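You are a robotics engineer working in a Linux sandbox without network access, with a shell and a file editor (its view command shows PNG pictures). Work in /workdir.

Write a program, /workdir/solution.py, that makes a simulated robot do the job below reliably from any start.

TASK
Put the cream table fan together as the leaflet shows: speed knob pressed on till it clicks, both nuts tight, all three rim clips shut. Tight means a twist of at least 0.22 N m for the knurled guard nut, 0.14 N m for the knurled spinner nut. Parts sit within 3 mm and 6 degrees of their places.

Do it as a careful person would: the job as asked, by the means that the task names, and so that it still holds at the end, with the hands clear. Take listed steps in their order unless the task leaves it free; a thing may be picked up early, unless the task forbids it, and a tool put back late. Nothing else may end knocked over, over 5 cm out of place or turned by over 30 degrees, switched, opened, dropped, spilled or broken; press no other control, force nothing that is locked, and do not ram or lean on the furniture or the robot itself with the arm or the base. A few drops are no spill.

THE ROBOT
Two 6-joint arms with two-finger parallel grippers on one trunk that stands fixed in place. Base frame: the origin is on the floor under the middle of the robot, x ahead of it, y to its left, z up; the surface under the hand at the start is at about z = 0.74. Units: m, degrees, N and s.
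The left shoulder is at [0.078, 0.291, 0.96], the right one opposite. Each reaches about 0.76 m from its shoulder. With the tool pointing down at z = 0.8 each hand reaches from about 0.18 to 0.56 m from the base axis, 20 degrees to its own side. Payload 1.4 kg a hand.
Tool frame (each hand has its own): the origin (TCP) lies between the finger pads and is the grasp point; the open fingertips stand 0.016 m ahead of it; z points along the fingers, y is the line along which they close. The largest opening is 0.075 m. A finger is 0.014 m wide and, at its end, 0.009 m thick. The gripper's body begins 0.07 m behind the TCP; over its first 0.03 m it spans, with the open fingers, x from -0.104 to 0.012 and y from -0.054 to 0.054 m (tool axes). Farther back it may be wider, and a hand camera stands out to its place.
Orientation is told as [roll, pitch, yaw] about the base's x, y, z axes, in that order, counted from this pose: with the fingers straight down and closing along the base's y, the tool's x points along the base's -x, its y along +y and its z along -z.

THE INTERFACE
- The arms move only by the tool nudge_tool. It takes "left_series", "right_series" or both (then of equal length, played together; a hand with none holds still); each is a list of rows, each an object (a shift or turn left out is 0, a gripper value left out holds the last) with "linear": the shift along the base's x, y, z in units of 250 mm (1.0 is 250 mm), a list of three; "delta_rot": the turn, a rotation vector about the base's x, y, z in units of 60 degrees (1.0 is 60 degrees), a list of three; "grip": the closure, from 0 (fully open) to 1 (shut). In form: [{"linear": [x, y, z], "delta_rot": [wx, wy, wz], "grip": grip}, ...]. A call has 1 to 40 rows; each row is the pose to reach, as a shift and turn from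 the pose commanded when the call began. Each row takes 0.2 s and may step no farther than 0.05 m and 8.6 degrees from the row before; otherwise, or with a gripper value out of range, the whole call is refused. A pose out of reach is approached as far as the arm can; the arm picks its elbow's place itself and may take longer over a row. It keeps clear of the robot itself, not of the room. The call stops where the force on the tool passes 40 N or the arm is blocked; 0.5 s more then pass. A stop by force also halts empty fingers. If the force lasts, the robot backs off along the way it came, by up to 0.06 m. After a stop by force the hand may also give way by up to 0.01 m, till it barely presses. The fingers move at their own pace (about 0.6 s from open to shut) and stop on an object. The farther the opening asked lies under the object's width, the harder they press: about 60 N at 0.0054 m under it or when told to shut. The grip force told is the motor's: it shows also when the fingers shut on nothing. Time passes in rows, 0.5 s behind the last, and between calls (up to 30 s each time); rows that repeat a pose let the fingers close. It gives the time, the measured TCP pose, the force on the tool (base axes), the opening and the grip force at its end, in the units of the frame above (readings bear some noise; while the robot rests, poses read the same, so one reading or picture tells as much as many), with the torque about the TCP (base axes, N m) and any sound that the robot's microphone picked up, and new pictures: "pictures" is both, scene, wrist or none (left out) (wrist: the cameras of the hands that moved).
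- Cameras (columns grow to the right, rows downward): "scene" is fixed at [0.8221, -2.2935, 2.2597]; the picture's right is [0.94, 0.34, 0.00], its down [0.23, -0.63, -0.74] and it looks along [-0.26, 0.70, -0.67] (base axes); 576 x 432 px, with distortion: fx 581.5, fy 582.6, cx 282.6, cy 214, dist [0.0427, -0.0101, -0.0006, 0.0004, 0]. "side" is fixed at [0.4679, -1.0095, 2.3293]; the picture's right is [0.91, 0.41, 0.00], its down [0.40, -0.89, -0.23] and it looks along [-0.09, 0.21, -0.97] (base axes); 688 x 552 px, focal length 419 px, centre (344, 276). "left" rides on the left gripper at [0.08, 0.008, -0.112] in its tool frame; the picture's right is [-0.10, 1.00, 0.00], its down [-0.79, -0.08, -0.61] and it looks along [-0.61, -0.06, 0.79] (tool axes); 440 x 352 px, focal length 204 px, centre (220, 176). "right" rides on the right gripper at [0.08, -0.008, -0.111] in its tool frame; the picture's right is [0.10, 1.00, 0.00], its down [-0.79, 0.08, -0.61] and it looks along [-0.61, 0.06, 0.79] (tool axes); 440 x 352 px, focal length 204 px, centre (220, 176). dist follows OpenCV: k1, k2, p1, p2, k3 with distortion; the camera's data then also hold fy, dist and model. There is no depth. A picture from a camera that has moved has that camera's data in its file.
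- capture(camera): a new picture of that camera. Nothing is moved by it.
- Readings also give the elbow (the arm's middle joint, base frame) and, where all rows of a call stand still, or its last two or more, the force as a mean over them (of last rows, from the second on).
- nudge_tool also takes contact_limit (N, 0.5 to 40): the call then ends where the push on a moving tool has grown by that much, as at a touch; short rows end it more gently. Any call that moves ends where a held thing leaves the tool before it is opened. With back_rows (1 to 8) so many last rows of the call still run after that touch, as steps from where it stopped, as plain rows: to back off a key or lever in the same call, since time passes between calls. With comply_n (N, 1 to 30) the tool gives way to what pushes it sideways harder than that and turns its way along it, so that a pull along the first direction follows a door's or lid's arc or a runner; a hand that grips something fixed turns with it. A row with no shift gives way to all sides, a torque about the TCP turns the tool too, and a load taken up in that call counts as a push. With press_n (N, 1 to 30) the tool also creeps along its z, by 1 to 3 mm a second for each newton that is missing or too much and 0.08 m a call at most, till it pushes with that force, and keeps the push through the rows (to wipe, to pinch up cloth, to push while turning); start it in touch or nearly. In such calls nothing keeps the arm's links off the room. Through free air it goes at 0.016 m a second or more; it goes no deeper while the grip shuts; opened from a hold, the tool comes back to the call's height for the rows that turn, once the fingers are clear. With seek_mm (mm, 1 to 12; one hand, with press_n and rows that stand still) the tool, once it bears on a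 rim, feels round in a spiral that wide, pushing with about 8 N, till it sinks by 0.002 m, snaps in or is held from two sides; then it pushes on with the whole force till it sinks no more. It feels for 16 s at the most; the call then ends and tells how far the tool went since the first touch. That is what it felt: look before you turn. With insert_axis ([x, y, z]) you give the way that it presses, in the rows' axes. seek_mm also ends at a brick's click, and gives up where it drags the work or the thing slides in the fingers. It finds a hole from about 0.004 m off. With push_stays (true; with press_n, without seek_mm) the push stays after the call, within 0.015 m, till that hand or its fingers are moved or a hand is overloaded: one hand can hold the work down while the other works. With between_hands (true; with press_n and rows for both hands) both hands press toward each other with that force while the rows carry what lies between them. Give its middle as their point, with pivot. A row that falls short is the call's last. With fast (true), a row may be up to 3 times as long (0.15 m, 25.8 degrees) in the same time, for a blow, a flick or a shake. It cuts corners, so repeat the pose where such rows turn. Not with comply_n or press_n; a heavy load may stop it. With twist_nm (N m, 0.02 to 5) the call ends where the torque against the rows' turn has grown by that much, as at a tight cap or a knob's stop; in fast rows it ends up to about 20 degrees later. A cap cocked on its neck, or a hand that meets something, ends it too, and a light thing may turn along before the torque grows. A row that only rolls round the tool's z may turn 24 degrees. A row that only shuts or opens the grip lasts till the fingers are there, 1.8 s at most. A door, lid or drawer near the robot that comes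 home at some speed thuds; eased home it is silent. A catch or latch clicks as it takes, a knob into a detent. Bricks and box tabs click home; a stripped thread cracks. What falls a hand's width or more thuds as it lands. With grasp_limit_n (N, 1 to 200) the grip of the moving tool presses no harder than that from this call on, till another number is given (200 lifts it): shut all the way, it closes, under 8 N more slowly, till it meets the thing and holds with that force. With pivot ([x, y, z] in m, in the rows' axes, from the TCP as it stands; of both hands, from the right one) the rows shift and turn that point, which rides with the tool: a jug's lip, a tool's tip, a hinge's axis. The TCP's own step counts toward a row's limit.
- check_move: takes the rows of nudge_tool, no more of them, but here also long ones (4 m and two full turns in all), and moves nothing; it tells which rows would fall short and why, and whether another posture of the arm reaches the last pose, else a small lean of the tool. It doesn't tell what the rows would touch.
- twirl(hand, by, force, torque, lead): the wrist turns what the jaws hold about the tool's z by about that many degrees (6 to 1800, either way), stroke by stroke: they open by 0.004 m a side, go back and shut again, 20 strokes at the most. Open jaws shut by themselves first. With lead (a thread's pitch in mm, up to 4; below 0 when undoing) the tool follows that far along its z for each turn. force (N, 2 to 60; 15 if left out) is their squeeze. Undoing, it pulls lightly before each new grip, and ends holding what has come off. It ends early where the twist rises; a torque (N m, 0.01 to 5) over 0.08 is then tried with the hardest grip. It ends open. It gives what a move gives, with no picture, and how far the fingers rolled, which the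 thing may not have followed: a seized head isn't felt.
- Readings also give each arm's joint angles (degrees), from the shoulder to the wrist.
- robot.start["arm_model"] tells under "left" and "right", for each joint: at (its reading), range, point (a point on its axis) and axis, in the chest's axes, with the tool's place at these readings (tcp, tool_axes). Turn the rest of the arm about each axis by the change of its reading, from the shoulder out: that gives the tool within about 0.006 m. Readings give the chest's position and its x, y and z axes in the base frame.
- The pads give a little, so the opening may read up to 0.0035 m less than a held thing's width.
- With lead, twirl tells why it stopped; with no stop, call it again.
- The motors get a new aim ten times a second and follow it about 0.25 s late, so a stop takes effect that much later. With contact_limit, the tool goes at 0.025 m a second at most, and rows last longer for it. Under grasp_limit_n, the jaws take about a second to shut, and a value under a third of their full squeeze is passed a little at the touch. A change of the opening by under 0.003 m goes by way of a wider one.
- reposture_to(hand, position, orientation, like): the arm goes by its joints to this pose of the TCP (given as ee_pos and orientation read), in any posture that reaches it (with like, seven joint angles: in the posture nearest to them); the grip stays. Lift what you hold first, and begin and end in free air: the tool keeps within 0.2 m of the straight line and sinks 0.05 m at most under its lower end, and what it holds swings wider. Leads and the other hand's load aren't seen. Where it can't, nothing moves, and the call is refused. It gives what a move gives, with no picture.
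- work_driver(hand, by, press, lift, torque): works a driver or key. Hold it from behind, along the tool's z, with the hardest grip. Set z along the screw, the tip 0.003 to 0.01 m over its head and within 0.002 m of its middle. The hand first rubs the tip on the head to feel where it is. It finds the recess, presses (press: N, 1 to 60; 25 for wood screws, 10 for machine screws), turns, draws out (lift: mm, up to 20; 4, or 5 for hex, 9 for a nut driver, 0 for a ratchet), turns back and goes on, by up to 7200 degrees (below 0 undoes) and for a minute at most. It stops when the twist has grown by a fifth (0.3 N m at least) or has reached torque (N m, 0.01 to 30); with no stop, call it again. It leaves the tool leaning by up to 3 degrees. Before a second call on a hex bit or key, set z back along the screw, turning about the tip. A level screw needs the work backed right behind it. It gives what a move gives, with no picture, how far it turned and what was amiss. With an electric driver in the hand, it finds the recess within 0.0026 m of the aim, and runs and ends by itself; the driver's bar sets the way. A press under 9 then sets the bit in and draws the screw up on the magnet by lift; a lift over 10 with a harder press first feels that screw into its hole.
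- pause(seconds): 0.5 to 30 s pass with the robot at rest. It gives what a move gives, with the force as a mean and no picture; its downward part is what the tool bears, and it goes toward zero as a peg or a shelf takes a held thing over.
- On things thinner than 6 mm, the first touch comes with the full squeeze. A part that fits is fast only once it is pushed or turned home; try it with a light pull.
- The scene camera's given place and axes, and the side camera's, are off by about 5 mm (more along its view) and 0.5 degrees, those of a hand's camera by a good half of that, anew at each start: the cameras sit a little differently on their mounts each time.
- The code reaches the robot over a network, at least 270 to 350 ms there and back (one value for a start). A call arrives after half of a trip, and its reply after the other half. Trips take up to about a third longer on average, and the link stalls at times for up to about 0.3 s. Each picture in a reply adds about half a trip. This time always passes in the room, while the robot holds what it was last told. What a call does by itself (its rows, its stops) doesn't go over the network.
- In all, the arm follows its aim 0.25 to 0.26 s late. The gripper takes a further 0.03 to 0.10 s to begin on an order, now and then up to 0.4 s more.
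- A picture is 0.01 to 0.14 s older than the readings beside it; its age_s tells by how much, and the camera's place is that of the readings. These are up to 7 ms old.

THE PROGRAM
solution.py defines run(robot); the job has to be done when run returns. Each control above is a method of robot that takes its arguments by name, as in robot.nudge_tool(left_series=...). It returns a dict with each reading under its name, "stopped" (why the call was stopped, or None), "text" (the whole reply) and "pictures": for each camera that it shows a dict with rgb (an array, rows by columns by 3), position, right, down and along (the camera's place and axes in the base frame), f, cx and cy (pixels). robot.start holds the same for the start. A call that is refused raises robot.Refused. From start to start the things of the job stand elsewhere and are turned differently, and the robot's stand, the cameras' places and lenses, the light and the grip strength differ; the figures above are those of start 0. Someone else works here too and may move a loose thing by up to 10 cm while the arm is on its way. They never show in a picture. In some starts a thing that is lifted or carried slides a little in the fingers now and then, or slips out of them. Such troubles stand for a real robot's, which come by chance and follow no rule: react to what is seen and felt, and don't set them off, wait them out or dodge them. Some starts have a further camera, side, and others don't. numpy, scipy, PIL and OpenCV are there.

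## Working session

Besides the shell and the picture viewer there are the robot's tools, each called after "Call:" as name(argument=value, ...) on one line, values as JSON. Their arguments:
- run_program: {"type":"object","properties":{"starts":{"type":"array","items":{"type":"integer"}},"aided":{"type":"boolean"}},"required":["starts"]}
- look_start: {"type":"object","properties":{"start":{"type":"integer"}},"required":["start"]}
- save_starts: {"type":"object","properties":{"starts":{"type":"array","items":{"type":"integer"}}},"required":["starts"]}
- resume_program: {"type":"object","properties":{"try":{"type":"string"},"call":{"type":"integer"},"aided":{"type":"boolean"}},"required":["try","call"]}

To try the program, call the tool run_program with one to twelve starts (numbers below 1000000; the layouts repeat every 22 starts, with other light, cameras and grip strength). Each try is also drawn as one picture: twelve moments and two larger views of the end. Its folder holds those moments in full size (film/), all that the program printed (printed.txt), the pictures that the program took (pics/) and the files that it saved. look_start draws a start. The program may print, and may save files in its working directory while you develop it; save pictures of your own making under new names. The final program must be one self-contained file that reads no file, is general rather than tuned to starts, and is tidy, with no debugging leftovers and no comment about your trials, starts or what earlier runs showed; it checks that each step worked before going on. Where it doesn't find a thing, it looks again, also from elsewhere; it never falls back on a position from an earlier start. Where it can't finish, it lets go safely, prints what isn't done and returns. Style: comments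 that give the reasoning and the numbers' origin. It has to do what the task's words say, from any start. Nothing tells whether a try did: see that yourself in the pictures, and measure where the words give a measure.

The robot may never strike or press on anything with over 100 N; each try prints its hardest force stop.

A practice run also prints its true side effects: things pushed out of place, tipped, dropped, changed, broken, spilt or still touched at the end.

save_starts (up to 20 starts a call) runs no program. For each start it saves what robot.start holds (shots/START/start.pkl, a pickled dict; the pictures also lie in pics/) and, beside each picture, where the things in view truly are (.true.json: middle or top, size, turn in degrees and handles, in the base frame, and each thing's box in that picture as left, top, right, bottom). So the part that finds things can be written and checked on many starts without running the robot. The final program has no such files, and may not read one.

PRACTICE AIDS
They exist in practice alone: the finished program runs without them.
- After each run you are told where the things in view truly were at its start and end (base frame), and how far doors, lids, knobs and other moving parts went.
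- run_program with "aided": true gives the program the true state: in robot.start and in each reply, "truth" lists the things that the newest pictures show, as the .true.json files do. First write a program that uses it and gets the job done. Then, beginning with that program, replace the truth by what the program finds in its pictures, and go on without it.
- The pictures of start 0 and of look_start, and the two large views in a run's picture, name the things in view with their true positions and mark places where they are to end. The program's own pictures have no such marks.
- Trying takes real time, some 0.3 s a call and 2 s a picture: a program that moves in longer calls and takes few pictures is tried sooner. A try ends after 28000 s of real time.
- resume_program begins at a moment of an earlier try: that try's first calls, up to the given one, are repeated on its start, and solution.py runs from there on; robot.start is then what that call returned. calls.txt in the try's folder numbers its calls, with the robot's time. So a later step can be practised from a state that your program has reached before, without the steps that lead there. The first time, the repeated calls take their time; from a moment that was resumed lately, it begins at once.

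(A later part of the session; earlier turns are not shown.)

```bash
cd /workdir && cat src/e_shapes.py src/f_plan.py src/h_carry.py
```

```text
# ---------------------------------------------------------------- the fan and its parts
# Sizes in m, measured in close pictures of the hands' cameras. Each thing has its origin in the
# middle of its foot; the fan has it under the shaft, with x along the hinge and the nose at -y.

STEM = np.array([0.0, -0.0976, 0.023])      # foot of the knob's stem
STEM_TOP = 0.033
FACE = 0.1495                               # the motor's face, with a pin on either side along x
BOSS_TOP = 0.163                            # thread of the guard nut
COLLAR_TOP = 0.1675                         # the propeller rests here
SHAFT_TOP = 0.2025                          # thread of the spinner nut
BLADE = np.array([[17, -8, 3], [50, -35, 5], [63, -32, 7], [74, -16, 10], [76.5, -1, 12.5], [74, 21, 15.5],
                  [66, 37, 18.5], [49.5, 45.5, 23], [20, 7, 22]]) / 1000
CLIP_TURNS = (90.0, 210.0, 330.0)           # the first clip goes to the fan's back
HINGE = np.array([0.0955, 0.0, 0.006])      # of a clip that lies along x


class Thing:
    """A part: how it looks, what room it takes and where it is."""

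    def __init__(self, name, shape, bodies, radius, height, period=None):
        self.name, self.shape, self.bodies, self.radius, self.height = name, shape, bodies, radius, height
        self.period = period    # degrees after which it looks the same; None for a round thing
        self.pose = None
        self.holder = self.in_hand = None
        clouds = shape.solids + shape.marks
        self.outline = np.concatenate([cloud[::1 + len(cloud) // 30] for cloud in clouds])

    @property
    def p(self):
        return self.pose[0]

    @property
    def yaw(self):
        return float(bearing(self.pose[1][:, 0]))

    def at(self, local):
        return self.pose[0] + np.asarray(local) @ self.pose[1].T

    def distance(self, points):
        local = (points - self.pose[0]) @ self.pose[1]
        return np.min([body(local) for body in self.bodies], 0)

    def covers(self):
        return [self.at(solid) for solid in self.shape.solids]


def make_fan():
    base = np.r_[lathe((0.0626, 0.001), (0.0626, 0.013), (0.0606, 0.0226)),
                 lathe((0.0344, 0.001), (0.0344, 0.013), (0.0322, 0.0226), centre=(0, -0.0876))]
    motor = lathe((0.035, 0.072), (0.041, 0.088), (0.041, 0.143), (0.0385, FACE))
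    yoke = [block((s * 0.0425, s * 0.0485), (-0.0118, 0.0118), (0.0226, 0.117)) for s in (1, -1)]
    hinge = [lathe((0.0096, s * 0.0485), (0.0096, s * 0.0563))[:, [2, 0, 1]] + [0, 0, 0.1043] for s in (1, -1)]
    shape = Shape([base, motor, lathe((0.0036, COLLAR_TOP), (0.0036, SHAFT_TOP))] + yoke,
                  hinge + [lathe((0.0145, FACE), (0.0145, BOSS_TOP)),
                           lathe((0.003, STEM[2]), (0.003, STEM_TOP), centre=STEM[:2])],
                  [(circle(0.0385, FACE), 1)])
    bodies = [tube(0, 0.063, 0, 0.023), tube(0, 0.049, 0, 0.023, (0, -0.044)), tube(0, 0.035, 0, 0.023, (0, -0.088)),
              tube(0, 0.003, 0, STEM_TOP, STEM[:2]), tube(0, 0.041, 0.07, FACE), tube(0, 0.015, 0.1, BOSS_TOP),
              tube(0, 0.004, 0.1, SHAFT_TOP), box([0, 0, 0.06], [0.057, 0.012, 0.057])]
    return Thing("fan", shape, bodies, 0.063, SHAFT_TOP, 360)


def make_knob():
    shape = Shape([lathe((0.0133, 0), (0.0133, 0.0162), (0.0123, 0.0178))], rings=[(circle(0.0123, 0.0178), 0)])
    return Thing("speed knob", shape, [tube(0, 0.0133, 0, 0.018)], 0.0133, 0.018)


def make_rear_guard():
    pin_holes = [(circle(0.0024, 0.0015, (x, 0)), -1) for x in (0.027, -0.027)]
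    shape = Shape(marks=[lathe((0.0899, 0.0315), (0.0899, 0.033))],
                  rings=[(circle(0.0364, 0.0015), 1), (circle(0.0147, 0.0015), -1), (circle(0.0847, 0.032), -1),
                         (circle(0.0599, 0.0024), WIRE), (circle(0.0768, 0.0116), WIRE)] + pin_holes)
    bodies = [tube(0, 0.066, 0, 0.004), tube(0.066, 0.08, 0.002, 0.014), tube(0.08, 0.09, 0.012, 0.034)]
    return Thing("rear guard", shape, bodies, 0.09, 0.034, 180)


def make_guard_nut():
    shape = Shape([lathe((0.0221, 0), (0.0221, 0.0148))], rings=[(circle(0.0156, 0.0148), 0)])
    return Thing("guard nut", shape, [tube(0, 0.0222, 0, 0.015)], 0.0222, 0.015)


def make_propeller():
    shape = Shape([lathe((0.0198, 0), (0.0198, 0.0255))] + [BLADE @ spin(a).T for a in (0, 120, 240)],
                  rings=[(circle(0.0198, 0.0255), 0), (circle(0.0037, 0.0255), -1)])
    # A blade is steep at the hub and flattens outward: two slabs stand for it.
    slabs = [box(spin(a) @ [x, y, 0.013], half, spin(a) @ about([1, 0, 0], slope)) for a in (0, 120, 240)
             for x, y, half, slope in ((0.028, 0, [0.01, 0.018, 0.001], 35), (0.057, 0.004, [0.02, 0.04, 0.002], 13))]
    return Thing("propeller", shape, [tube(0, 0.02, 0, 0.0255)] + slabs, 0.077, 0.0255, 120)


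def make_spinner():
    shape = Shape([lathe((0.0151, 0), (0.0151, 0.0141), (0.0121, 0.019))], rings=[(circle(0.0121, 0.019), 1)])
    return Thing("spinner nut", shape, [tube(0, 0.0152, 0, 0.019)], 0.0152, 0.019)


def make_front_guard():
    shape = Shape(marks=[lathe((0.0247, 0.0437), (0.0247, 0.054), (0.022, 0.0565)), lathe((0.0927, 0.0008), (0.0927, 0.0062))],
                  rings=[(circle(0.058, 0.0388), WIRE), (circle(0.0772, 0.0279), WIRE)])
    dome = [(0.0935, 0.007), (0.087, 0.019), (0.079, 0.029), (0.068, 0.035), (0.055, 0.041), (0.036, 0.044), (0.025, 0.0565)]
    clips = [box(spin(a) @ [0.106, 0, 0.008], [0.013, 0.009, 0.007], spin(a)) for a in CLIP_TURNS]
    return Thing("front guard", shape, [tube(0, r, 0, z) for r, z in dome] + clips, 0.0935, 0.0565, 120)


# ---------------------------------------------------------------- planning

def relative(frame, pose):
    """A pose, told in a frame."""
    return frame[1].T @ (pose[0] - frame[0]), frame[1].T @ pose[1]


def compose(frame, pose):
    return frame[0] + apply(frame[1], pose[0]), frame[1] @ pose[1]


def raised(pose, height):
    return pose[0] + height * UP, pose[1]


CHEST = box([0.0, 0.0, 0.86], [0.16, 0.45, 0.05])   # the plate that the shoulders stand on
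GAP = 0.015                                         # kept on free ways: the soft arm cuts corners by a centimetre


class Cell(Body):
    """The robot among the things on the bench."""

    def __init__(self, robot):
        super().__init__(robot)
        self.fan, self.knob, self.rear, self.nut = make_fan(), make_knob(), make_rear_guard(), make_guard_nut()
        self.propeller, self.spinner, self.front = make_propeller(), make_spinner(), make_front_guard()
        self.parts = [self.knob, self.rear, self.nut, self.propeller, self.spinner, self.front]
        self.things = [self.fan] + self.parts
        self.clutter = None     # tree of points on whatever else stands about
        self.mounts = {}        # camera's place on each hand, as it is read
        self.random = np.random.default_rng(0)
        for arm in self.arms:
            view = View(arm, robot.start["pictures"][arm.name], self.other(arm))
            self.mounts[arm.name] = relative(view.read_tool, view.read)

    def take(self, reply):
        super().take(reply)
        for thing in getattr(self, "things", []):
            if thing.holder:
                thing.pose = compose(thing.holder.pose(), thing.in_hand)
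        return reply

    def held(self, arm):
        return next((thing for thing in self.things if thing.holder is arm), None)

    def obstacles(self, arm, but=()):
        centres, radii = arm_balls(self.other(arm), self.other(arm).joints(), self.other(arm).width)
        centres, radii = np.r_[centres[:FINGER_COUNT:7], centres[FINGER_COUNT:]], np.r_[radii[:FINGER_COUNT:7] + 0.008, radii[FINGER_COUNT:]]
        found = [bench, CHEST, lambda points: (cdist(points.reshape(-1, 3), centres) - radii).min(1).reshape(points.shape[:-1]) - 0.01]
        found += [t.distance for t in self.things if t.pose is not None and t.holder is not arm and t not in but]
        if self.clutter is not None:
            found.append(lambda points: np.minimum(self.clutter.query(points, distance_upper_bound=0.1)[0], 0.1) - 0.012)
        return found

    def room(self, arm, q, width=None, but=(), load=None):
        """Least distance between the arm, at true joint angles q, and all else; -1 out of reach.

        load: points in the tool's frame that ride along."""
        fine = arm.margin(q) > 3
        gap = np.full(fine.shape, -1.0)
        if fine.any():
            centres, radii = arm_balls(arm, q[fine], arm.width if width is None else width)
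            if load is not None:
                p, R = arm.forward(q[fine])[:2]
                centres, radii = np.concatenate([centres, p[:, None] + load @ inverse(R)], 1), np.r_[radii, np.zeros(len(load))]
            gap[fine] = clearance(self.obstacles(arm, but), centres, radii)
        return gap

    def load(self, arm):
        thing = self.held(arm)
        return None if thing is None else thing.in_hand[0] + thing.outline @ thing.in_hand[1].T

    def route(self, arm, goal, width=None):
        """A free path of joint angles to a goal, through as few and as near waypoints as will do; or None."""
        start, load = arm.joints(), self.load(arm)
        width = max(arm.width, width or 0)
        room = lambda q: self.room(arm, q, width, load=load)

        def leg(a, b):
            return np.linspace(a, b, 3 + int(np.abs(b - a).max() / 0.025))

        def free(a, b):
            path = leg(a, b)
            # Where an end itself lies close to something, the way may begin or end that close.
            needed = np.minimum(GAP, np.minimum(ends[0] + 0.08 * norm(path - start), ends[1] + 0.08 * norm(path - goal)) - 0.001)
            return all((room(path[part]) > needed[part]).all() for part in (slice(2, None, 4), slice(None)))

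        ends = room(np.array([start, goal]))
        if ends[1] < 0:
            return None
        if free(start, goal):
            return leg(start, goal)
        # Waypoints lie round the straight way; the higher ones are the likelier to be free.
        shares = self.random.uniform(0, 1, (400, 1))
        ways = start + shares * (goal - start) + self.random.normal(size=(400, 6)) * self.random.uniform(0.1, 0.5, (400, 1)) * [1, 1, 1.3, 1.3, 0.5, 0.5]
        if load is not None:    # what is carried stays near upright
            upright = (arm.forward(ways)[1] @ self.held(arm).in_hand[1])[:, 2, 2]
            ways = ways[upright > 0.85]
        ways = ways[room(ways) > 2 * GAP]
        ways = ways[np.argsort(norm(ways - start) + norm(ways - goal))][:80]
        firsts, lasts = [], []
        for way in ways:
            from_start, to_goal = free(start, way), free(way, goal)
            if from_start and to_goal:
                return np.r_[leg(start, way), leg(way, goal)]
            pairs = [(way, last) for last in lasts[:5] if from_start] + [(first, way) for first in firsts[:5] if to_goal]
            for first, last in pairs:
                if free(first, last):
                    return np.r_[leg(start, first), leg(first, last), leg(last, goal)]
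            firsts += [way] * from_start
            lasts += [way] * to_goal
        return None

    def travel(self, arm, pose, width=None):
        """Go to a pose on a free path."""
        path = self.route(arm, arm.solve(*pose), width)
        if path is None:
            raise Trouble(f"the {arm.name} hand finds no free way to {np.round(pose[0], 3)}")
        reply = self.follow(arm, path[1:], width=width)
        if reply["stopped"]:
            raise Trouble(f"the {arm.name} hand was stopped on its way: {reply['stopped']}")

    def park(self, arm):
        """Take a hand out of the way: high, beside its shoulder."""
        self.travel(arm, (np.array([0.26, 0.38 * arm.side, 1.0]), tool(15 * arm.side, 8)))

    def facing(self, arm, point):
        return float(bearing(point - arm.shoulder))

    def camera(self, arm, p, R):
        """Where the camera is when the tool is at p, R."""
        eye, axes = self.mounts[arm.name]
        return p + apply(R, eye + arm.errors[6:9]), R @ axes

    def vantages(self, arm, target, distances, liking, but=()):
        """Free tool poses from which the camera has a point in plain sight, the best liked first.

        liking: gives a mark for the directions in which the camera would look."""
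        grid = np.meshgrid(self.facing(arm, target) + np.arange(-75, 76, 12.5), np.arange(-10, 71, 8.0), distances, [-25, 0, 25])
        azimuth, lean, distance, roll = (g.ravel() for g in grid)
        R = tool(azimuth, lean, roll)
        eye, axes = self.camera(arm, np.zeros(3), R)
        sight = axes @ unit([0, -0.38, 1])      # the part of the picture that the gripper leaves free
        p = target - distance[:, None] * sight - eye
        q = arm.solve(p, R)
        good = arm.margin(q) > 8
        good[good] = self.room(arm, q[good], load=self.load(arm)) > GAP + 0.005
        ray = target - sight[good, None] * (distance[good, None] * np.linspace(0.2, 0.85, 12))[..., None]
        good[good] = clearance(self.obstacles(arm, but)[2:], ray, 0.0) > 0.003
        marks = liking(sight) - 4 * distance - 0.002 * np.abs(roll) - 0.05 * norm(np.nan_to_num(q) - arm.joints())
        return [(p[k], R[k]) for k in np.argsort(-marks) if good[k]]

    def watch(self, arm, target, distances=(0.16, 0.2, 0.25, 0.31), liking=lambda sight: 0.0, but=()):
        """Bring a hand to where it sees a point; returns whether there was such a place."""
        for pose in self.vantages(arm, target, distances, liking, but)[:4]:
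            path = self.route(arm, arm.solve(*pose))
            if path is not None:
                return not self.follow(arm, path[1:])["stopped"]
        return False

    def covers(self, *but):
        return [solid for t in self.things if t.pose is not None and t not in but for solid in t.covers()]


# ---------------------------------------------------------------- grasping and carrying

TURNS = np.arange(0, 360, 10.0)     # ways round a part from which a hand may come
LEANS = np.arange(0, 56, 5.0)
TIPS = np.tile(FINGER_POINTS[:, 2], 2) > -0.02


def fingertip(lean):
    """The point of the fingertips' end that a leaning hand brings onto a part's axis: near the lower corner."""
    ahead = 0.004 * np.clip(np.asarray(lean, float) / 20, -1, 1)
    return np.stack([ahead, 0 * ahead, 0 * ahead + 0.016], -1)


def pinch(azimuth, lean, low):
    """Tool poses that hold an upright cylinder, with the fingertips' lowest corner `low` over its foot.

    The fingers close along a level line, so the lean does not matter to the part."""
    azimuth, lean = np.broadcast_arrays(np.asarray(azimuth, float), np.asarray(lean, float))
    R, tip = tool(azimuth, lean), fingertip(lean)
    height = low + (0.007 - np.abs(tip[..., 0])) * np.abs(np.sin(np.radians(lean)))
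    return height[..., None] * UP - apply(R, tip), R


def rim_grasps():
    """Tool poses on the rear guard's rim. Its wall slopes by 33 degrees, and so must the pads."""
    side, lean, way = np.meshgrid([90.0, -90.0], np.arange(-10, 31, 5.0), TURNS, indexing="ij")
    slope = about([0, 1, 0], 33.0)
    R = slope @ tool(side, lean)
    p = [0.0868, 0, 0.033] - 0.012 * slope[:, 2] - apply(R, fingertip(lean))
    return apply(spin(way), p).reshape(-1, len(TURNS), 3), (spin(way) @ R).reshape(-1, len(TURNS), 3, 3), np.abs(lean).reshape(-1, len(TURNS))


class Hold:
    """The ways to hold a part: rows of like grasps, each from all ways round, in the part's frame."""

    def __init__(self, width, force, low=None, allowed=None):
        self.width, self.force, self.low = width, force, low
        self.opening = min(OPEN, width + 0.024)
        if low is None:
            self.p, self.R, lean = rim_grasps()
        else:
            way, lean = np.meshgrid(TURNS, LEANS)
            self.p, self.R = pinch(way, lean, low)
        self.cost = 0.003 * lean        # the more upright the hand, the better
        self.allowed = np.ones(len(TURNS), bool) if allowed is None else allowed

    def pose(self, row, way):
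        return self.p[row, way], self.R[row, way]


class Carrier(Cell):
    """Finds grasps, picks parts up and sets them down."""

    def __init__(self, robot):
        super().__init__(robot)
        # A finger beside the propeller's hub stands in a gap between blades; the other one then
        # stands over the low half of a blade, which leaves the hub's upper 12 mm to hold.
        by_blades = np.isin((TURNS + 90) % 60, (40, 50))
        self.holds = {self.knob: Hold(0.0266, 50, 0.003), self.nut: Hold(0.0442, 40, 0.003),
                      self.spinner: Hold(0.0302, 40, 0.004), self.propeller: Hold(0.0396, 50, 0.014, by_blades),
                      self.front: Hold(0.0494, 50, 0.0455), self.rear: Hold(0.005, 60)}

    def ease(self, arm, poses, lift, width, but):
        """How easily a hand comes down on grasp poses: 1 is ample, under 0 it does not work."""
        q, above = arm.solve(*poses), arm.solve(*raised(poses, lift))
        ease = (np.minimum(arm.margin(q), arm.margin(above)) - 5) / 20
        fine = ease > 0
        if fine.any():
            obstacles = self.obstacles(arm, but)
            centres, radii = arm_balls(arm, q[fine], width)
            centres[:, :FINGER_COUNT][:, TIPS, 2] += 0.012      # the fingertips are meant to come near the ground
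            room = np.minimum(clearance(obstacles, centres, radii), clearance(obstacles, *arm_balls(arm, above[fine], width)))
            ease[fine] = np.minimum(ease[fine], (room - 0.006) / 0.012)
        return np.minimum(ease, 1)

    def ease_at(self, arm, part, pose, lift):
        hold = self.holds[part]
        return self.ease(arm, compose(pose, (hold.p, hold.R)), lift, hold.opening, [part])

    def pairing(self, part, at_start, at_end, period):
        """Best grasp for both ends of a carry: its ease, row and way, and by how much the part's goal is turned."""
        hold = self.holds[part]
        shifts = np.arange(0, len(TURNS), int((period or 10) / 10))
        both = np.array([np.minimum(at_start, np.roll(at_end, -shift, 1)) + 0.1 * (at_start + np.roll(at_end, -shift, 1))
                         for shift in shifts])
        fine = np.array([np.minimum(at_start, np.roll(at_end, -shift, 1)) > 0 for shift in shifts]) & hold.allowed
        marks = np.where(fine, 1 + both - hold.cost, -1)
        shift, row, way = np.unravel_index(marks.argmax(), marks.shape)
        return marks.max(), row, way, TURNS[shifts[shift]]

    def hand_for(self, part, pose):
        """The tool pose that has a held part at a pose."""
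        R = pose[1] @ part.in_hand[1].T
        return pose[0] - R @ part.in_hand[0], R
```

```bash
cd /workdir && cat dev/steps.py dev/exp.py dev/survey.py dev/harness.py dev/offline.py dev/rect.py solution.py; ls dev/state runs
```

```text
"draft steps for the experiments"
from exp import *
def head_shape():
    g=make_rear_guard().shape
    return Shape(marks=[m+FACE*UP for m in g.marks]+[lathe((0.0036,0.172),(0.0036,SHAFT_TOP))],rings=[(r+FACE*UP,k) for r,k in g.rings])
HEAD=head_shape()
class D(Carrier):
    mounted=()
    def refan(b,V,reaches=(3,2,1.5)):
        old=b.fan.pose
        if b.rear in b.mounted:
            f=fit(HEAD,V,old,np.array([.002,.002,.001,0,0,1]),reaches,covers=b.covers(b.fan,b.rear)); b.fan.pose=f.pose
            print(' head',mm(f.p-old[0]),round(f.yaw,1),round(f.support,2),f.count)
        else: refit(b,b.fan,V,[.002,.002,.001,0,0,.5],reaches)
        for t in b.mounted: t.pose=compose(b.fan.pose,relative(old,t.pose))
    def plan(b,part,ends,per):
        best=[]
        for arm,e2 in ends.items():
            if e2.max()>0:
                m,row,way,sh=b.pairing(part,b.ease_at(arm,part,part.pose,0.04),e2,per); best.append((m+0.15*(arm is b.right),arm,row,way,sh))
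        return max(best,key=lambda x:x[0]) if best else (-1,)
    def relay(b,part,ends,per):
        old=part.pose; others=[t for t in b.things if t is not part]
        S=np.array([[x,y,TABLE] for x in np.arange(0.25,0.75,0.02) for y in np.arange(-0.3,0.3,0.02)])
        S=S[inside(b.area,S[:,:2],0)]
        free=np.min([t.distance(S+h*UP) for t in others for h in (0.01,0.03)],0)-part.radius
        S,free=S[free>0.02],free[free>0.02]
        S=S[np.argsort(np.abs(norm((S-b.right.shoulder)[:,:2])-0.5)-np.minimum(free,0.06)+0.1*norm(S-old[0]))]
        starts={a:b.ease_at(a,part,old,0.04) for a in b.arms}; best=(0,); tried=0
        for spot in S:
            for arm,e1 in starts.items():
                if e1.max()<=0 or norm((spot-arm.shoulder)[:2])>0.68: continue
                m,row,way,sh=b.pairing(part,e1,b.ease_at(arm,part,(spot,old[1]),0.04),None); tried+=1
                if m<=0: continue
                part.pose=(spot,old[1]@spin(sh)); m2=b.plan(part,ends,per)[0]; part.pose=old
                if m2>0 and m2+0.2*m>best[0]: best=(m2+0.2*m,arm,row,way,(spot,old[1]@spin(sh)))
            if best[0]>2.2 or (best[0]>0 and tried>40): break
        print('relay',tried,best[0],best[1].name,best[2:])
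        _,arm,row,way,goal=best; b.pick(arm,part,row,way)
        b.travel(arm,b.hand_for(part,raised(goal,0.04))); b.line(arm,*b.hand_for(part,raised(goal,0.006)),step=0.01); b.line(arm,*b.hand_for(part,goal),step=0.003)
        b.let_go(arm,part,park=False); b.mounted=b.mounted[:-1]; part.pose=(np.r_[part.p[:2],TABLE],spin(part.yaw)); b.park(arm)
    def pick(b,arm,part,row,way):
        H=b.holds[part]; G=H.pose(row,way)
        b.travel(arm,raised(compose(part.pose,G),0.04),H.opening)
        refit(b,part,[b.look(arm)],[.01,.01,.0015,0,0,3*bool(part.period)]); P=compose(part.pose,G)
        b.line(arm,*raised(P,0.008),step=0.015); b.settle(arm,*P,within=0.0012,tries=4)
        b.look(arm); t0=np.array(tr(b,part)[0])
        b.grip(arm,0,H.force); say(b,arm,'gripped'); b.look(arm); print('moved by grip',mm(tr(b,part)[0]-t0))
        part.in_hand=relative(arm.pose(),part.pose); part.holder=arm
        if H.low: part.in_hand[0][1]=0
        b.line(arm,*raised(P,0.045),step=0.015)
        refit(b,part,[b.look(arm)],[.003,.003,.003,4,4,4*bool(part.period)],(10,8,6,4,3,2,1.5))
    def fetch(b,part,loc,lift,per,arms=None,most=40):
        seat=(b.fan.at(loc),b.fan.pose[1]); H=b.holds[part]
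        ends={a:np.where(H.cost<=0.003*most+1e-9,b.ease_at(a,part,seat,lift),-1) for a in arms or b.arms}
        P=b.plan(part,ends,per)
        if P[0]<1.4: b.relay(part,ends,per); P=b.plan(part,ends,per)
        m,arm,row,way,sh=P; print(part.name,arm.name,m,row,way,sh); assert m>0
        b.pick(arm,part,row,way)
        return arm,sh,LEANS[row%12]
    def bring(b,arm,part,loc,sh,lift,gap,pitch=-0.5):
        seat=lambda h:(b.fan.at(loc)+h*UP,spin(b.fan.yaw+sh)); o=b.other(arm)
        b.travel(arm,b.hand_for(part,seat(lift+0.01)))
        refit(b,part,[b.look(arm)],[.002,.002,.002,2,2,2*bool(part.period)])
        b.settle(arm,*b.hand_for(part,seat(lift)),within=0.002)
        b.line(arm,*b.hand_for(part,seat(gap+0.005)),step=0.008)
        own=b.camera(arm,*arm.pose())[0]; own=unit((seat(0)[0]-own)*[1,1,0])
        print('watch',b.watch(o,seat(gap)[0],liking=lambda s:-abs(s@own)-abs(s[:,2]-pitch),but=[part,b.fan,b.rear]))
        for i in range(2):
            V=both(b); b.refan(V); refit(b,part,V,[.002,.002,.002,2,2,2*bool(part.period)],(4,3,2,1.5))
            print(b.settle(arm,*b.hand_for(part,seat(gap)),within=0.0007),mm(part.p-seat(0)[0]))
        shot(b,V,[part,b.fan],part.name.replace(' ','_'),r=80,sc=4)
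        return seat
    def let_go(b,arm,part,width=None,park=True):
        part.holder=None; b.mounted=(*b.mounted,part); b.grip(arm,width or b.holds[part].opening); p,R=arm.pose(); b.line(arm,p-0.03*R[:,2]+0.01*UP,step=0.015)
        if park: b.park(b.other(arm)); b.park(arm)
    def do_knob(b):
        arm,sh,_=b.fetch(b.knob,STEM,0.03,None); seat=b.bring(arm,b.knob,STEM,sh,0.025,0.014,-0.35)
        b.play(arm,[{}]*10,press_n=15,seek_mm=4,insert_axis=[0,0,-1]); say(b,arm,'seek'); b.let_go(arm,b.knob)
    def do_rear(b):
        g=b.rear; arm,sh,_=b.fetch(g,[0,0,FACE],0.07,180); seat=b.bring(arm,g,[0,0,FACE],sh,0.065,0.018,-0.7)
        for h in (0.012,0.005,0.001,-0.001): b.line(arm,*b.hand_for(g,seat(h)),step=0.002)
        b.let_go(arm,g,0.02); g.pose=seat(0); print(tr(b,g))
    def screw(b,arm,n,lean,low,sign,count,force=20,dz=-0.001,span=50,**kw):
        az=b.facing(arm,b.fan.p); foot=lambda:np.r_[b.fan.p[:2],n.p[2]]
        pose=lambda A:compose((foot(),np.eye(3)),pinch(az+A,lean,low))
        def stroke(a0,a1,dz,**kw):
            p,R=pose(np.linspace(a0,a1,40)); p[:,2]+=np.linspace(0,dz,40)
            return b.follow(arm,arm.solve(p,R)[1:],**kw)
        a0=wrap(bearing(arm.pose()[1][:,1])-90-az)
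        for k in range(count):
            stroke(a0,-span*sign,dz,swing=6,**kw); say(b,arm,'turned'); a1=wrap(bearing(arm.pose()[1][:,1])-90-az)
            n.holder=None; b.grip(arm,2*n.radius+0.012)
            V=[b.look(arm)]; b.refan(V); n.pose=(np.r_[b.fan.p[:2],n.p[2]],np.eye(3)); refit(b,n,V,[.0005,.0005,.002,2,2,0],(4,3,2,1.5)); print(k,round(a0),round(a1),mm(n.p-b.fan.p),tr(b,n),tr(b,b.fan)[:3])
            if k==count-1: break
            stroke(a1,span*sign,0); b.settle(arm,*pose(span*sign),within=0.001); a0=span*sign
            b.grip(arm,0,force)

def start(robot):
    b=load(robot,'s1',D); P=np.array([t.p[:2] for t in b.things]); b.area=P[hull_of(P)]; return b
"shared by experiments"
import sys,pickle,os,time
from core import *
from harness import *
from survey import *
NAMES={'fan':'cream table fan','speed knob':'speed knob','rear guard':'rear guard','guard nut':'knurled guard nut','propeller':'blue propeller','spinner nut':'knurled spinner nut','front guard':'front guard'}
def mm(v): return (np.asarray(v)*1000).round(1)
def true_pose(robot,t):
    x=robot.truth[NAMES[t.name]]; c=np.array(x['centre'])
    if t.name=='fan': c=c+0.03*heading(x['yaw']+90)
    return np.r_[c[:2],x['foot_top_z'][0]],spin(x['yaw']+(6 if t.name=='propeller' else 0))
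def say(b,arm,tag=''):
    p,R=arm.pose(); print(tag,'p',mm(p),'F',arm.force,'T',arm.torque,'w',mm(arm.width),b.reply['stopped'],extra(b.reply))
def save(b,name):
    st=dict(arms=[(a.levelled,a.errors,a.trailing) for a in b.arms],things=[(t.pose,t.holder and t.holder.name,t.in_hand) for t in b.things],clutter=b.clutter,told={a.name:a.told for a in b.arms},mounts=b.mounts,truth=b.robot.truth)
    pickle.dump(st,open(f'/workdir/dev/state/{name}.pkl','wb')); print('saved',name,'after',len(b.robot.log)-1,'calls of this run')
def load(robot,name,cls=None):
    st=pickle.load(open(f'/workdir/dev/state/{name}.pkl','rb'))
    robot=Rec(robot); s0=pickle.load(open('/workdir/shots/1/start.pkl','rb')); now=robot.start; robot.start=s0
    b=(cls or Cell)(robot); robot.start=now
    for a,(lv,e,tr) in zip(b.arms,st['arms']): a.levelled=lv; a.told=st.get('told',{}).get(a.name,a.told); a.set_errors(e)
    for t,(pose,h,ih) in zip(b.things,st['things']): t.pose,t.in_hand=pose,ih; t.holder=h and getattr(b,h)
    b.clutter,b.mounts=st['clutter'],st['mounts']; robot.truth={**st['truth'],**robot.truth}
    b.take(now if 'clock' in now else robot.pause(seconds=0.5))
    for a,(lv,e,tr) in zip(b.arms,st['arms']): a.trailing=tr
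    return b
def setup(robot):
    robot=Rec(robot); b=Cell(robot); V=survey(b); P=calibrate(b.arms,V,1)
    floor=P[P[:,2]<0.2]; sh,R=level(b.arms,V,fit_plane(floor,np.geomspace(0.1,0.01,8)),None); P=P@R.T+sh
    for t in b.things: t.pose=true_pose(robot,t)
    for rnd in range(2):
        Z=[]
        for t in b.things:
            f=fit(t.shape,V,t.pose,np.r_[.01,.01,.01,0,0,4*bool(t.period)],reaches=(7,5,4,3,2,1.5,1.5) if not rnd else (2,1.5),covers=b.covers(t)); t.pose=f.pose; Z.append(f.p)
            print(t.name,mm(f.p),round(f.yaw,1),round(f.support,2),f.count,mm(f.spread[:3]))
        if not rnd:
            sh,R=level(b.arms,V,fit_plane(np.array(Z),[0.003,0.002],0.02),TABLE); P=P@R.T+sh
            for t in b.things: t.pose=(R@t.p+sh,t.pose[1])
    for t in b.things: t.pose=(np.r_[t.p[:2],TABLE],t.pose[1])
    keep=(P[:,2]>TABLE+0.008)&(P[:,2]<1.2)&(norm(P[:,:2])<1.2)&(P[:,0]>0.17)
    for t in b.things: keep&=t.distance(P)>0.02
    Q=P[keep]; Q=Q[cKDTree(Q).query(Q,3)[0][:,2]<0.03]; b.clutter=cKDTree(Q); print('clutter',len(Q))
    return b,V

def old_pinch(foot,az,lean,low=0.0025):
    R=tool(az,lean); lean=np.asarray(lean,float)
    x0=0.004*np.clip(lean/20,-1,1)
    tip=np.stack([x0,0*x0,0*x0+0.016],-1)
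    return foot+UP*(low+(0.007-np.abs(x0))*np.abs(np.sin(np.radians(lean))))[...,None]-apply(R,tip),R
def options(b,arm,foot,width,low=0.0025,but=(),lifts=(0,0.04),leans=np.arange(0,56,5.)):
    az,lean=np.meshgrid(b.facing(arm,foot)+np.arange(-70,71,10.),leans)
    p,R=old_pinch(foot,az,lean,low); score=np.full(az.shape,1.)
    for h in lifts:
        q=arm.solve(p+h*UP,R); ok=arm.margin(q)>6
        c,r=arm_balls(arm,q[ok],width); tips=np.r_[np.tile(FINGER_POINTS[:,2],2)>-0.02,np.zeros(len(r)-FINGER_COUNT,bool)]
        g=np.full(az.shape,-1.); g[ok]=np.minimum(clearance(b.obstacles(arm,but),c[:,~tips],r[~tips]),clearance(b.obstacles(arm,but)[1:],c[:,tips],r[tips])+0.012)
        score=np.minimum(score,g)
    return az,lean,score
def both(b): return [b.look(a) for a in b.arms]
def refit(b,t,V,doubt,reaches=(6,4,3,2,1.5,1.5)):
    f=fit(t.shape,V,t.pose,np.array(doubt,float),reaches,covers=b.covers(t))
    print(' refit',t.name,mm(f.p-t.p),'yaw',round(f.yaw,1),'tilt',round(f.tilt,1),round(f.support,2),f.count,mm(f.spread[:3]))
    t.pose=f.pose
    if t.holder: t.in_hand=relative(t.holder.pose(),t.pose)
    return f
def pick(b,arm,t,az,lean,low=0.0025,force=200,lift=0.04):
    w=2*(0.02 if t is b.propeller else 0.0247 if t is b.front else t.radius)
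    b.travel(arm,raised(old_pinch(t.p,az,lean,low),0.04),min(OPEN,w+0.025))
    refit(b,t,[b.look(arm)],[.01,.01,.0005,0,0,3*bool(t.period)])
    g=old_pinch(t.p,az,lean,low)
    b.line(arm,*raised(g,0.008),step=0.015); b.settle(arm,*g,within=0.0012,tries=4); say(b,arm,'at grasp')
    b.grip(arm,0,force); say(b,arm,'gripped')
    t.in_hand=relative(arm.pose(),t.pose); t.in_hand[0][1]=0; t.holder=arm
    b.line(arm,*raised(g,lift),step=0.015); say(b,arm,'lifted')
def hand_for(t,pose): 
    R=pose[1]@t.in_hand[1].T; return pose[0]-R@t.in_hand[0],R
def upright(t,az):
    "rotation of the held thing that has it upright with the tool at an azimuth"
    z=t.in_hand[1][:,2]; lean=np.degrees(np.arctan2(-z[0],-z[2])); R=tool(az,lean)@t.in_hand[1]
    return turn(np.cross(R[:,2],UP))@R
def shot(b,V,things,name,r=50,sc=5,centre=None):
    from rect import overlay,tile
    tile([overlay(v,[(t.shape,t.pose) for t in things],r=r,sc=sc,centre=centre) for v in V],len(V),name+'.png')
def rim_grasp(phi,side,lam,beta=33,depth=0.012):
    "tool pose in the rear guard's frame"
    phi,lam=np.broadcast_arrays(np.asarray(phi,float),np.asarray(lam,float))
    R0=about([0,1,0],beta+0*lam)@tool(90*side+0*lam,lam)
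    tip=np.stack([0.004*np.clip(lam/20,-1,1),0*lam,0*lam+0.016],-1)
    p=np.array([0.0868,0,0.033])-depth*np.array([np.sin(np.radians(beta)),0,np.cos(np.radians(beta))])-apply(R0,tip)
    return apply(spin(phi),p),spin(phi)@R0
def release(b,arm,width,lift=0.04):
    t=b.held(arm)
    if t: t.holder=None
    b.grip(arm,width); p,R=arm.pose(); b.line(arm,p+lift*UP,step=0.015)
def best_az(b,arm,foot,lean,w,low=0.0025,but=()):
    a,l,s=options(b,arm,foot,w,low,but,leans=np.array([float(lean)])); i=np.argmax(np.minimum(s[0],.02)-1e-5*abs(np.arange(15)-7)); print('az',a[0,i],mm(s[0])); return a[0,i]
def tr(b,t):
    x=b.robot.truth[NAMES[t.name]]; return (x['centre'],x['yaw'],x['tilt'],x['foot_top_z'])
from core import *
# azimuth and distance from the shoulder, height, lean's azimuth offset, lean, roll
SURVEY=[(25,0.24,1.01,0,3,0),(40,0.27,1.02,0,6,70),(12,0.27,1.02,0,6,-70),(8,0.35,1.02,0,15,0),(8,0.42,1.03,10,28,55),
        (28,0.46,1.03,-10,30,-50),(35,0.39,1.03,0,20,0),(38,0.36,1.03,40,25,0),(25,0.37,1.03,-45,25,0),(25,0.27,1.03,0,35,0),
        (22,0.48,1.04,0,40,0),(18,0.33,1.03,30,22,-80),(25,0.31,1.03,-30,22,80)]
def survey_pose(arm,row):
    az,dist,z,off,lean,roll=row; sg=-1 if arm.name=='left' else 1
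    p=arm.shoulder+dist*heading(sg*az); p[2]=z
    return p,tool(sg*(az+off),lean,sg*roll)
def joint_go(b,arm,p,R,**kw):
    q=arm.solve(p,R); return b.follow(arm,np.linspace(arm.joints(),q,30)[1:],**kw)
def park(b,arm):
    sg=1 if arm.name=='left' else -1
    joint_go(b,arm,np.array([0.26,0.38*sg,1.0]),tool(15*sg,8))
def survey(b):
    V=[]
    park(b,b.right)
    for arm in b.arms:
        for row in SURVEY:
            joint_go(b,arm,*survey_pose(arm,row)); V.append(b.look(arm))
        park(b,arm)
    return V
if __name__=='__main__':
    import pickle
    s=pickle.load(open('/workdir/shots/1/start.pkl','rb'))
    for h in HANDS:
        a=Arm(s,h); q0=a.told.home
        for row in SURVEY:
            q=a.solve(*survey_pose(a,row)); c,r=arm_balls(a,np.linspace(q0,q,20),0.075); q0=q
            print(np.degrees(q).round(),a.margin(q).round(),(c[...,2]-r)[:,:-6].min().round(3))
import pickle, numpy as np, time
np.set_printoptions(linewidth=200,suppress=True,precision=4)
class Rec:
    "wraps the robot and keeps every reply"
    def __init__(s,robot,start=None):
        s.r=robot; s.Refused=robot.Refused; s.start=dict(robot.start); s.log=[]; s.truth={}
        if 'arm_model' not in s.start: s.start['arm_model']=pickle.load(open(f'/workdir/shots/{start or 0}/start.pkl','rb'))['arm_model']
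        s.keep('start',{},s.start)
    def keep(s,name,kw,r):
        s.log.append((name,kw,dict(r)))
        t=r.get('truth') or []
        if isinstance(t,dict): t=t.get('things',[])
        for x in t: s.truth[x['name']]=x
    def __getattr__(s,name):
        def f(**kw):
            r=getattr(s.r,name)(**kw); s.keep(name,kw,r); return r
        return f
    def save(s): pickle.dump(s.log,open('log.pkl','wb'))
def extra(r):
    "the lines of a reply that are not plain readings"
    return ' | '.join(l for l in r['text'].split('\n') if not l.startswith(('left_','right_','chest','clock','left joints','right joints')))
"planning without the robot, on the true layouts"
import sys,json,glob; sys.path.insert(0,'/workdir/dev')
from exp import *
class Fake:
    def __init__(s,k): s.start=pickle.load(open(f'/workdir/shots/{k}/start.pkl','rb'))
def layout(k,cls,shift=(-0.008,0,0)):
    T={}
    for f in glob.glob(f'/workdir/shots/{k}/pics/*.true.json')+glob.glob(f'/workdir/shots/{k+22}/pics/*.true.json'):
        for x in json.load(open(f))['things']: T.setdefault(x['name'],x)
    r=Fake(k); r.truth=T; b=cls(r)
    for t in b.things: p,R=true_pose(r,t); t.pose=(p+shift,R)
    for a in b.arms: put(a,(np.array([0.26,0.38*a.side,1.0]),tool(15*a.side,8)))
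    x=T.get('leaflet')
    if x:
        u,v=np.meshgrid(np.linspace(-.2,.2,30),np.linspace(-.18,.18,30)); y=x['yaw']
        b.clutter=cKDTree(np.array(x['centre'])+shift+u.reshape(-1,1)*heading(y)+v.reshape(-1,1)*(heading(y+90)+UP)*0.707)
    return b
def put(a,pose):
    q=a.solve(*pose); a.q=q-a.bias(q,0); a.read=a.told.forward(a.q)[:2]
import sys,pickle; sys.path.insert(0,'/workdir/dev')
from core import *
np.set_printoptions(linewidth=200,suppress=True,precision=4)
def rect(v,o,ex,ey,xr,yr,res,grid=0.01,gamma=1):
    ys,xs=np.meshgrid(np.arange(yr[1],yr[0],-res),np.arange(xr[0],xr[1],res),indexing='ij')
    uv=v.project(o+xs[...,None]*ex+ys[...,None]*ey).astype('f4'); im=cv2.remap(np.ascontiguousarray(v.rgb[...,::-1]),uv[...,0],uv[...,1],cv2.INTER_CUBIC)
    im=np.clip(255*(im/255)**gamma,0,255).astype('u1')
    for x in np.arange(np.ceil(xr[0]/grid)*grid,xr[1],grid):
        for y in np.arange(np.ceil(yr[0]/grid)*grid,yr[1],grid):
            cv2.circle(im,(int(round((x-xr[0])/res)),int(round((yr[1]-y)/res))),1,(0,0,255) if abs(x)>1e-6 else (0,255,0),-1)
    for y in np.arange(np.ceil(yr[0]/grid)*grid,yr[1],grid*2): cv2.putText(im,'%d'%round(y*1000),(0,int((yr[1]-y)/res)+4),0,0.35,(255,0,255),1)
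    return im
def side(v,c,xr,yr,res,**k):
    d=unit((np.r_[c[:2],0]-v.p)*[1,1,0]); return rect(v,np.r_[c[:2],0],np.cross(d,UP),UP,xr,yr,res,**k)
def top(v,c,z,r,res,yaw=0,**k): return rect(v,np.r_[c[:2],z],heading(yaw),heading(yaw+90),(-r,r),(-r,r),res,**k)
def tile(ims,nc,out='/workdir/pics/a.png'):
    h=max(i.shape[0] for i in ims); w=max(i.shape[1] for i in ims)
    ims=[cv2.copyMakeBorder(i,0,h-i.shape[0],0,w-i.shape[1],0) for i in ims]
    while len(ims)%nc: ims.append(np.zeros_like(ims[0]))
    cv2.imwrite(out,np.vstack([np.hstack(ims[i:i+nc]) for i in range(0,len(ims),nc)]))
def overlay(v,items,r=60,sc=4,covers=(),centre=None):
    c=v.project(items[0][1][0] if centre is None else centre).round().astype(int); x0,y0=c-r
    im=cv2.warpAffine(np.ascontiguousarray(v.rgb[...,::-1]),np.array([[sc,0,-x0*sc],[0,sc,-y0*sc]],float),(2*r*sc,2*r*sc),flags=cv2.INTER_CUBIC)
    for shape,pose in items:
        loc,n,k=shape.contour(v,pose,list(covers)+v.others)
        for u in v.project(pose[0]+loc@pose[1].T): cv2.circle(im,tuple(((u-[x0,y0])*sc).round().astype(int)),1 if sc>3 else 0,(0,0,255),-1)
    return np.ascontiguousarray(im[::-1,::-1])
def replay(run,upto=None,arms=None):
    "arms and views (with .k = index in the log) of a run"
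    L=pickle.load(open(f'/workdir/runs/{run}/log.pkl','rb'))
    arms=arms or [Arm(L[0][2],h) for h in HANDS]; V=[]
    for k,(name,kw,r) in enumerate(L[:upto]):
        if 'clock' in r:
            for a in arms: a.note(r)
        if k:
          for i,a in enumerate(arms):
            if a.name in r.get('pictures',{}): V.append(View(a,r['pictures'][a.name],arms[1-i])); V[-1].k=k
    return L,arms,V
def truth(L):
    T={}
    for n,k,r in L:
        for x in r.get('truth') or []: T[x['name']]=x
    return T
import sys
sys.path.insert(0,'/workdir/dev')
from steps import *
def run(robot):
    b=start(robot)
    try: go(b)
    finally: b.robot.save()
def go(b):
    b.do_rear(); n=b.nut
    arm,sh,lean=b.fetch(n,[0,0,FACE+.002],0.065,None,[b.right]); seat=b.bring(arm,n,[0,0,BOSS_TOP],sh,0.05,0.004,-0.6)
    for h in (0.001,-0.001,-0.003,-0.005):
        b.line(arm,*b.hand_for(n,seat(h)),step=0.002); say(b,arm,'down'); print(mm(n.p-seat(0)[0]))
    V=both(b); refit(b,n,V,[.002,.002,.002,2,2,0],(4,3,2,1.5)); shot(b,V,[n,b.rear],'n2',r=70,sc=4); print(mm(n.p-seat(0)[0]),tr(b,n),tr(b,b.fan))
    b.park(b.other(arm))
    b.screw(arm,n,lean,0.003,1,12,span=45)
dev/state:
k1.pkl
r0.pkl
r1.pkl
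r2.pkl
r3.pkl
s1.pkl

runs:
003_start0
004_start0
005_start1
005_start2
006_start1
007_start1
008_start1
009_start1
010_start1
011_start1
012_start1
013_start1
014_start1
015_start1
016_start1
```

View /workdir/start0/pics/000_side.png

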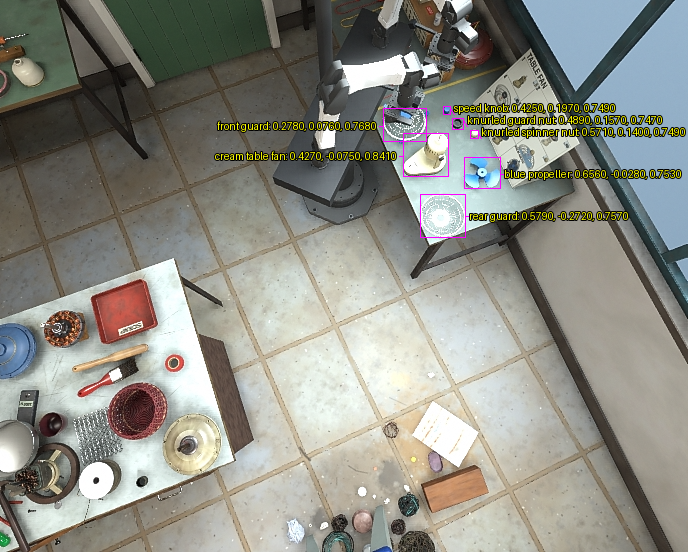

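```bash
cd /workdir && ls -la pics | head -40; ls runs/016_start1 runs/016_start1/pics | head -80; cat runs/016_start1/printed.txt | cut -c1-260 | tail -70
```

```text
total 14736
drwxr-xr-x 2 agent agent    4096 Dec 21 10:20 .
drwxr-xr-x 8 agent agent    4096 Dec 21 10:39 ..
-rw-r--r-- 1 agent agent 1863074 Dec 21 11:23 a.png
-rw-r--r-- 1 agent agent 2882441 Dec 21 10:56 a_r.png
-rw-r--r-- 1 agent agent 1939323 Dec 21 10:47 b.png
-rw-r--r-- 1 agent agent 1263635 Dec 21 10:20 c.png
-rw-r--r-- 1 agent agent 3096933 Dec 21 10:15 m_left.png
-rw-r--r-- 1 agent agent 2937691 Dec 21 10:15 m_right.png
-rw-r--r-- 1 agent agent 1081888 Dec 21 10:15 side0.png
runs/016_start1:
calls.txt
film
film.png
guard_nut.png
log.pkl
n2.png
pics
printed.txt
rear_guard.png
solution.py

runs/016_start1/pics:
074_right.json
074_right.png
077_right.json
077_right.png
079_right.json
079_right.png
082_right.json
082_right.png
084_right.json
084_right.png
090_left.json
090_left.png
091_right.json
091_right.png
096_left.json
096_left.png
097_right.json
097_right.png
113_left.json
113_left.png
119_left.json
119_left.png
122_left.json
122_left.png
124_left.json
124_left.png
134_right.json
134_right.png
138_right.json
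138_right.png
140_right.json
140_right.png
142_right.json
142_right.png
145_right.json
145_right.png
149_left.json
149_left.png
150_right.json
150_right.png
158_left.json
158_left.png
159_right.json
159_right.png
168_left.json
168_left.png
169_right.json
169_right.png
173_right.json
173_right.png
180_right.json
180_right.png
191_right.json
191_right.png
202_right.json
202_right.png
209_right.json
209_right.png
216_right.json
216_right.png
223_right.json
223_right.png
229_right.json
229_right.png
236_right.json
236_right.png
248_right.json
 refit guard nut [ 0.8 -5.1  0.2] yaw 146.4 tilt 0.0 0.83 160 [0.8 0.3 1. ]
gripped p [409.8 134.1 761.8] F [ 0.   0.3 -0.1] T [0.02 0.01 0.01] w 42.8 None 
moved by grip [0. 2. 0.]
 refit guard nut [-2.   1.2 -1.5] yaw 146.3 tilt 1.8 0.83 146 [0.8 0.4 0.7]
 refit guard nut [-0.2  0.1  0.4] yaw 126.5 tilt 0.5 0.84 147 [0.8 0.2 0.7]
watch True
 head [0.4 0.6 1.5] -43.7 0.8 961
 refit guard nut [-1.2 -0.2  0.8] yaw 126.2 tilt 1.1 0.81 143 [0.7 0.2 0.6]
0.0008991388670617032 [-0.1 -0.2  3.1]
 head [-0.6  0.5 -0.1] -43.8 0.82 978
 refit guard nut [-1.   0.   0.6] yaw 126.4 tilt 1.1 0.83 144 [0.5 0.2 0.5]
0.0003032536115851133 [0.1 0.1 4.3]
down p [446.5 -55.6 929.2] F [ 0.1 -0.1 -0.9] T [-0.01  0.01  0.04] w 42.8 None 
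[-0.6 -0.4  3. ]
down p [447.5 -54.6 928.8] F [0.  0.  0.3] T [0.   0.01 0.02] w 42.8 None 
[0.5 0.7 2.6]
down p [447.6 -55.  924.3] F [ 0.  -0.4  0.9] T [0.   0.   0.07] w 42.8 None 
[ 0.6  0.3 -1.9]
down p [447.5 -54.8 920.9] F [ 0.9 -0.7  1.1] T [0.15 0.03 0.  ] w 42.9 None 
[ 0.5  0.4 -5.3]
 refit guard nut [ 0.1 -0.2 -0.3] yaw 126.3 tilt 1.2 0.88 155 [0.6 0.2 0.5]
[ 0.6  0.2 -5.6] ([0.449, -0.047, 0.907], 127.0, 0, [0.899, 0.914]) ([0.429, -0.069, 0.841], -42.0, 0, [0.74, 0.943])
turned p [446.6 -55.2 920.4] F [0.  0.5 1.6] T [-0.28  0.06 -0.01] w 42.9 None 
 head [-0.3  0.7 -0.2] -43.8 0.83 536
 refit guard nut [0.2 0.  0.8] yaw -0.0 tilt 1.1 0.91 162 [0.4 0.2 0.4]
0 -37 -45 [  0.2   0.  157.9] ([0.449, -0.047, 0.907], 120.0, 0, [0.899, 0.914]) ([0.429, -0.069, 0.841], -42.0, 0)
turned p [443.7 -54.9 918.1] F [ 0.2 -1.  -2.4] T [ 0.08 -0.1   0.03] w 43.0 None 
 head [ 0.4 -0.4  0.5] -44.0 0.85 529
 refit guard nut [ 0.1 -0.1  0.2] yaw -0.0 tilt 1.0 0.87 157 [0.4 0.2 0.4]
1 45 -45 [  0.1  -0.1 157.6] ([0.449, -0.047, 0.906], 33.0, 0, [0.899, 0.914]) ([0.429, -0.069, 0.841], -42.0, 0)
turned p [444.1 -55.4 921.9] F [1.8 0.8 0.7] T [0.07 0.02 0.03] w 43.0 None 
 head [-0.2  0.3 -0.3] -44.0 0.84 551
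 refit guard nut [ 0.1 -0.1 -0.6] yaw -0.0 tilt 0.8 0.91 168 [0.4 0.2 0.4]
2 45 -45 [  0.1  -0.1 157.2] ([0.449, -0.047, 0.906], -57.0, 0, [0.899, 0.914]) ([0.429, -0.069, 0.841], -42.0, 0)
turned p [442.7 -54.2 920.2] F [-1.6 -1.6  0.4] T [ 0.2  -0.03  0.04] w 42.9 None 
 head [-0.2  0.2  0. ] -44.2 0.85 553
 refit guard nut [ 0.1 -0.1 -0.3] yaw -0.0 tilt 0.7 0.9 165 [0.4 0.2 0.4]
3 45 -45 [  0.1  -0.1 156.9] ([0.449, -0.047, 0.906], -146.0, 0, [0.898, 0.913]) ([0.429, -0.069, 0.841], -42.0, 0)
turned p [443.5 -54.8 919.5] F [-1.7 -0.5  0.1] T [0.13 0.01 0.06] w 42.8 None 
 head [ 0.2 -0.5 -0.2] -44.3 0.83 530
 refit guard nut [ 0.1 -0.1 -0.5] yaw -0.0 tilt 0.8 0.89 165 [0.4 0.2 0.4]
4 45 -45 [  0.1  -0.1 156.6] ([0.449, -0.047, 0.906], 124.0, 0, [0.898, 0.913]) ([0.429, -0.069, 0.841], -42.0, 0)
turned p [443.3 -54.9 918.7] F [-1.3 -1.4 -0.5] T [ 0.07 -0.01  0.06] w 43.0 None 
 head [-0.   0.1 -0. ] -44.3 0.85 535
 refit guard nut [ 0.1 -0.1 -0.3] yaw -0.0 tilt 0.6 0.86 160 [0.4 0.2 0.4]
5 45 -45 [  0.1  -0.1 156.3] ([0.449, -0.047, 0.905], 34.0, 0, [0.898, 0.913]) ([0.429, -0.069, 0.841], -42.0, 0)
turned p [443.4 -55.  917.8] F [ 0.3 -0.5  0.3] T [-0.03  0.03  0.01] w 43.0 None 
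 head [ 0.  -0.2  0.2] -44.2 0.83 524
 refit guard nut [ 0.  -0.  -0.1] yaw -0.0 tilt 0.6 0.86 160 [0.4 0.2 0.4]
6 45 -45 [  0.  -0. 156.] ([0.449, -0.047, 0.905], -55.0, 0, [0.897, 0.912]) ([0.429, -0.069, 0.841], -42.0, 0)
turned p [442.4 -54.5 918.1] F [ 0.1 -0.1  0.7] T [-0.06  0.1   0.07] w 43.1 None 
 head [-0.1  0.2 -0.2] -44.1 0.81 505
 refit guard nut [ 0.1 -0.1 -0.6] yaw -0.0 tilt 0.6 0.9 163 [0.4 0.2 0.4]
7 45 -45 [  0.1  -0.1 155.7] ([0.449, -0.047, 0.905], -145.0, 0, [0.897, 0.912]) ([0.429, -0.069, 0.841], -42.0, 0)
turned p [443.3 -54.4 916.1] F [-1.3 -1.6 -1. ] T [ 0.22 -0.06  0.06] w 42.9 None 
 head [-0.1  0.3  0.3] -43.9 0.82 507
 refit guard nut [ 0.1 -0.   0. ] yaw -0.0 tilt 0.7 0.86 159 [0.4 0.2 0.4]
8 45 -45 [  0.1  -0.  155.4] ([0.449, -0.047, 0.904], 125.0, 0, [0.897, 0.912]) ([0.429, -0.069, 0.841], -42.0, 0)
turned p [443.2 -54.1 917.3] F [-0.8 -1.2 -0.8] T [ 0.05 -0.1   0.05] w 43.2 None 
 head [ 0.1 -0.3 -0.1] -44.0 0.8 499
 refit guard nut [ 0.  -0.  -0.3] yaw 0.0 tilt 0.7 0.86 156 [0.4 0.2 0.4]
9 45 -45 [  0.   -0.  155.2] ([0.449, -0.047, 0.904], 35.0, 0, [0.897, 0.912]) ([0.429, -0.069, 0.841], -42.0, 0)
turned p [443.  -54.6 916.9] F [-1.8 -1.6  0.1] T [ 0.16 -0.12  0.  ] w 42.9 None 
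 head [ 0.3 -0.5  0.1] -44.0 0.82 502
 refit guard nut [-0.  -0.  -0.2] yaw 0.0 tilt 0.6 0.85 156 [0.4 0.2 0.4]
10 45 -45 [ -0.   -0.  154.8] ([0.449, -0.047, 0.904], -55.0, 0, [0.896, 0.911]) ([0.429, -0.069, 0.841], -42.0, 0)
turned p [441.5 -54.2 914.2] F [-2.8 -2.5 -0.6] T [0.08 0.08 0.02] w 43.0 None 
 head [-0.2  0.5 -0.2] -44.0 0.8 483
 refit guard nut [ 0.1 -0.1 -0.5] yaw -0.0 tilt 0.3 0.87 158 [0.4 0.2 0.4]
11 45 -45 [  0.1  -0.1 154.5] ([0.449, -0.047, 0.903], -145.0, 0, [0.896, 0.911]) ([0.429, -0.069, 0.841], -42.0, 0)
```

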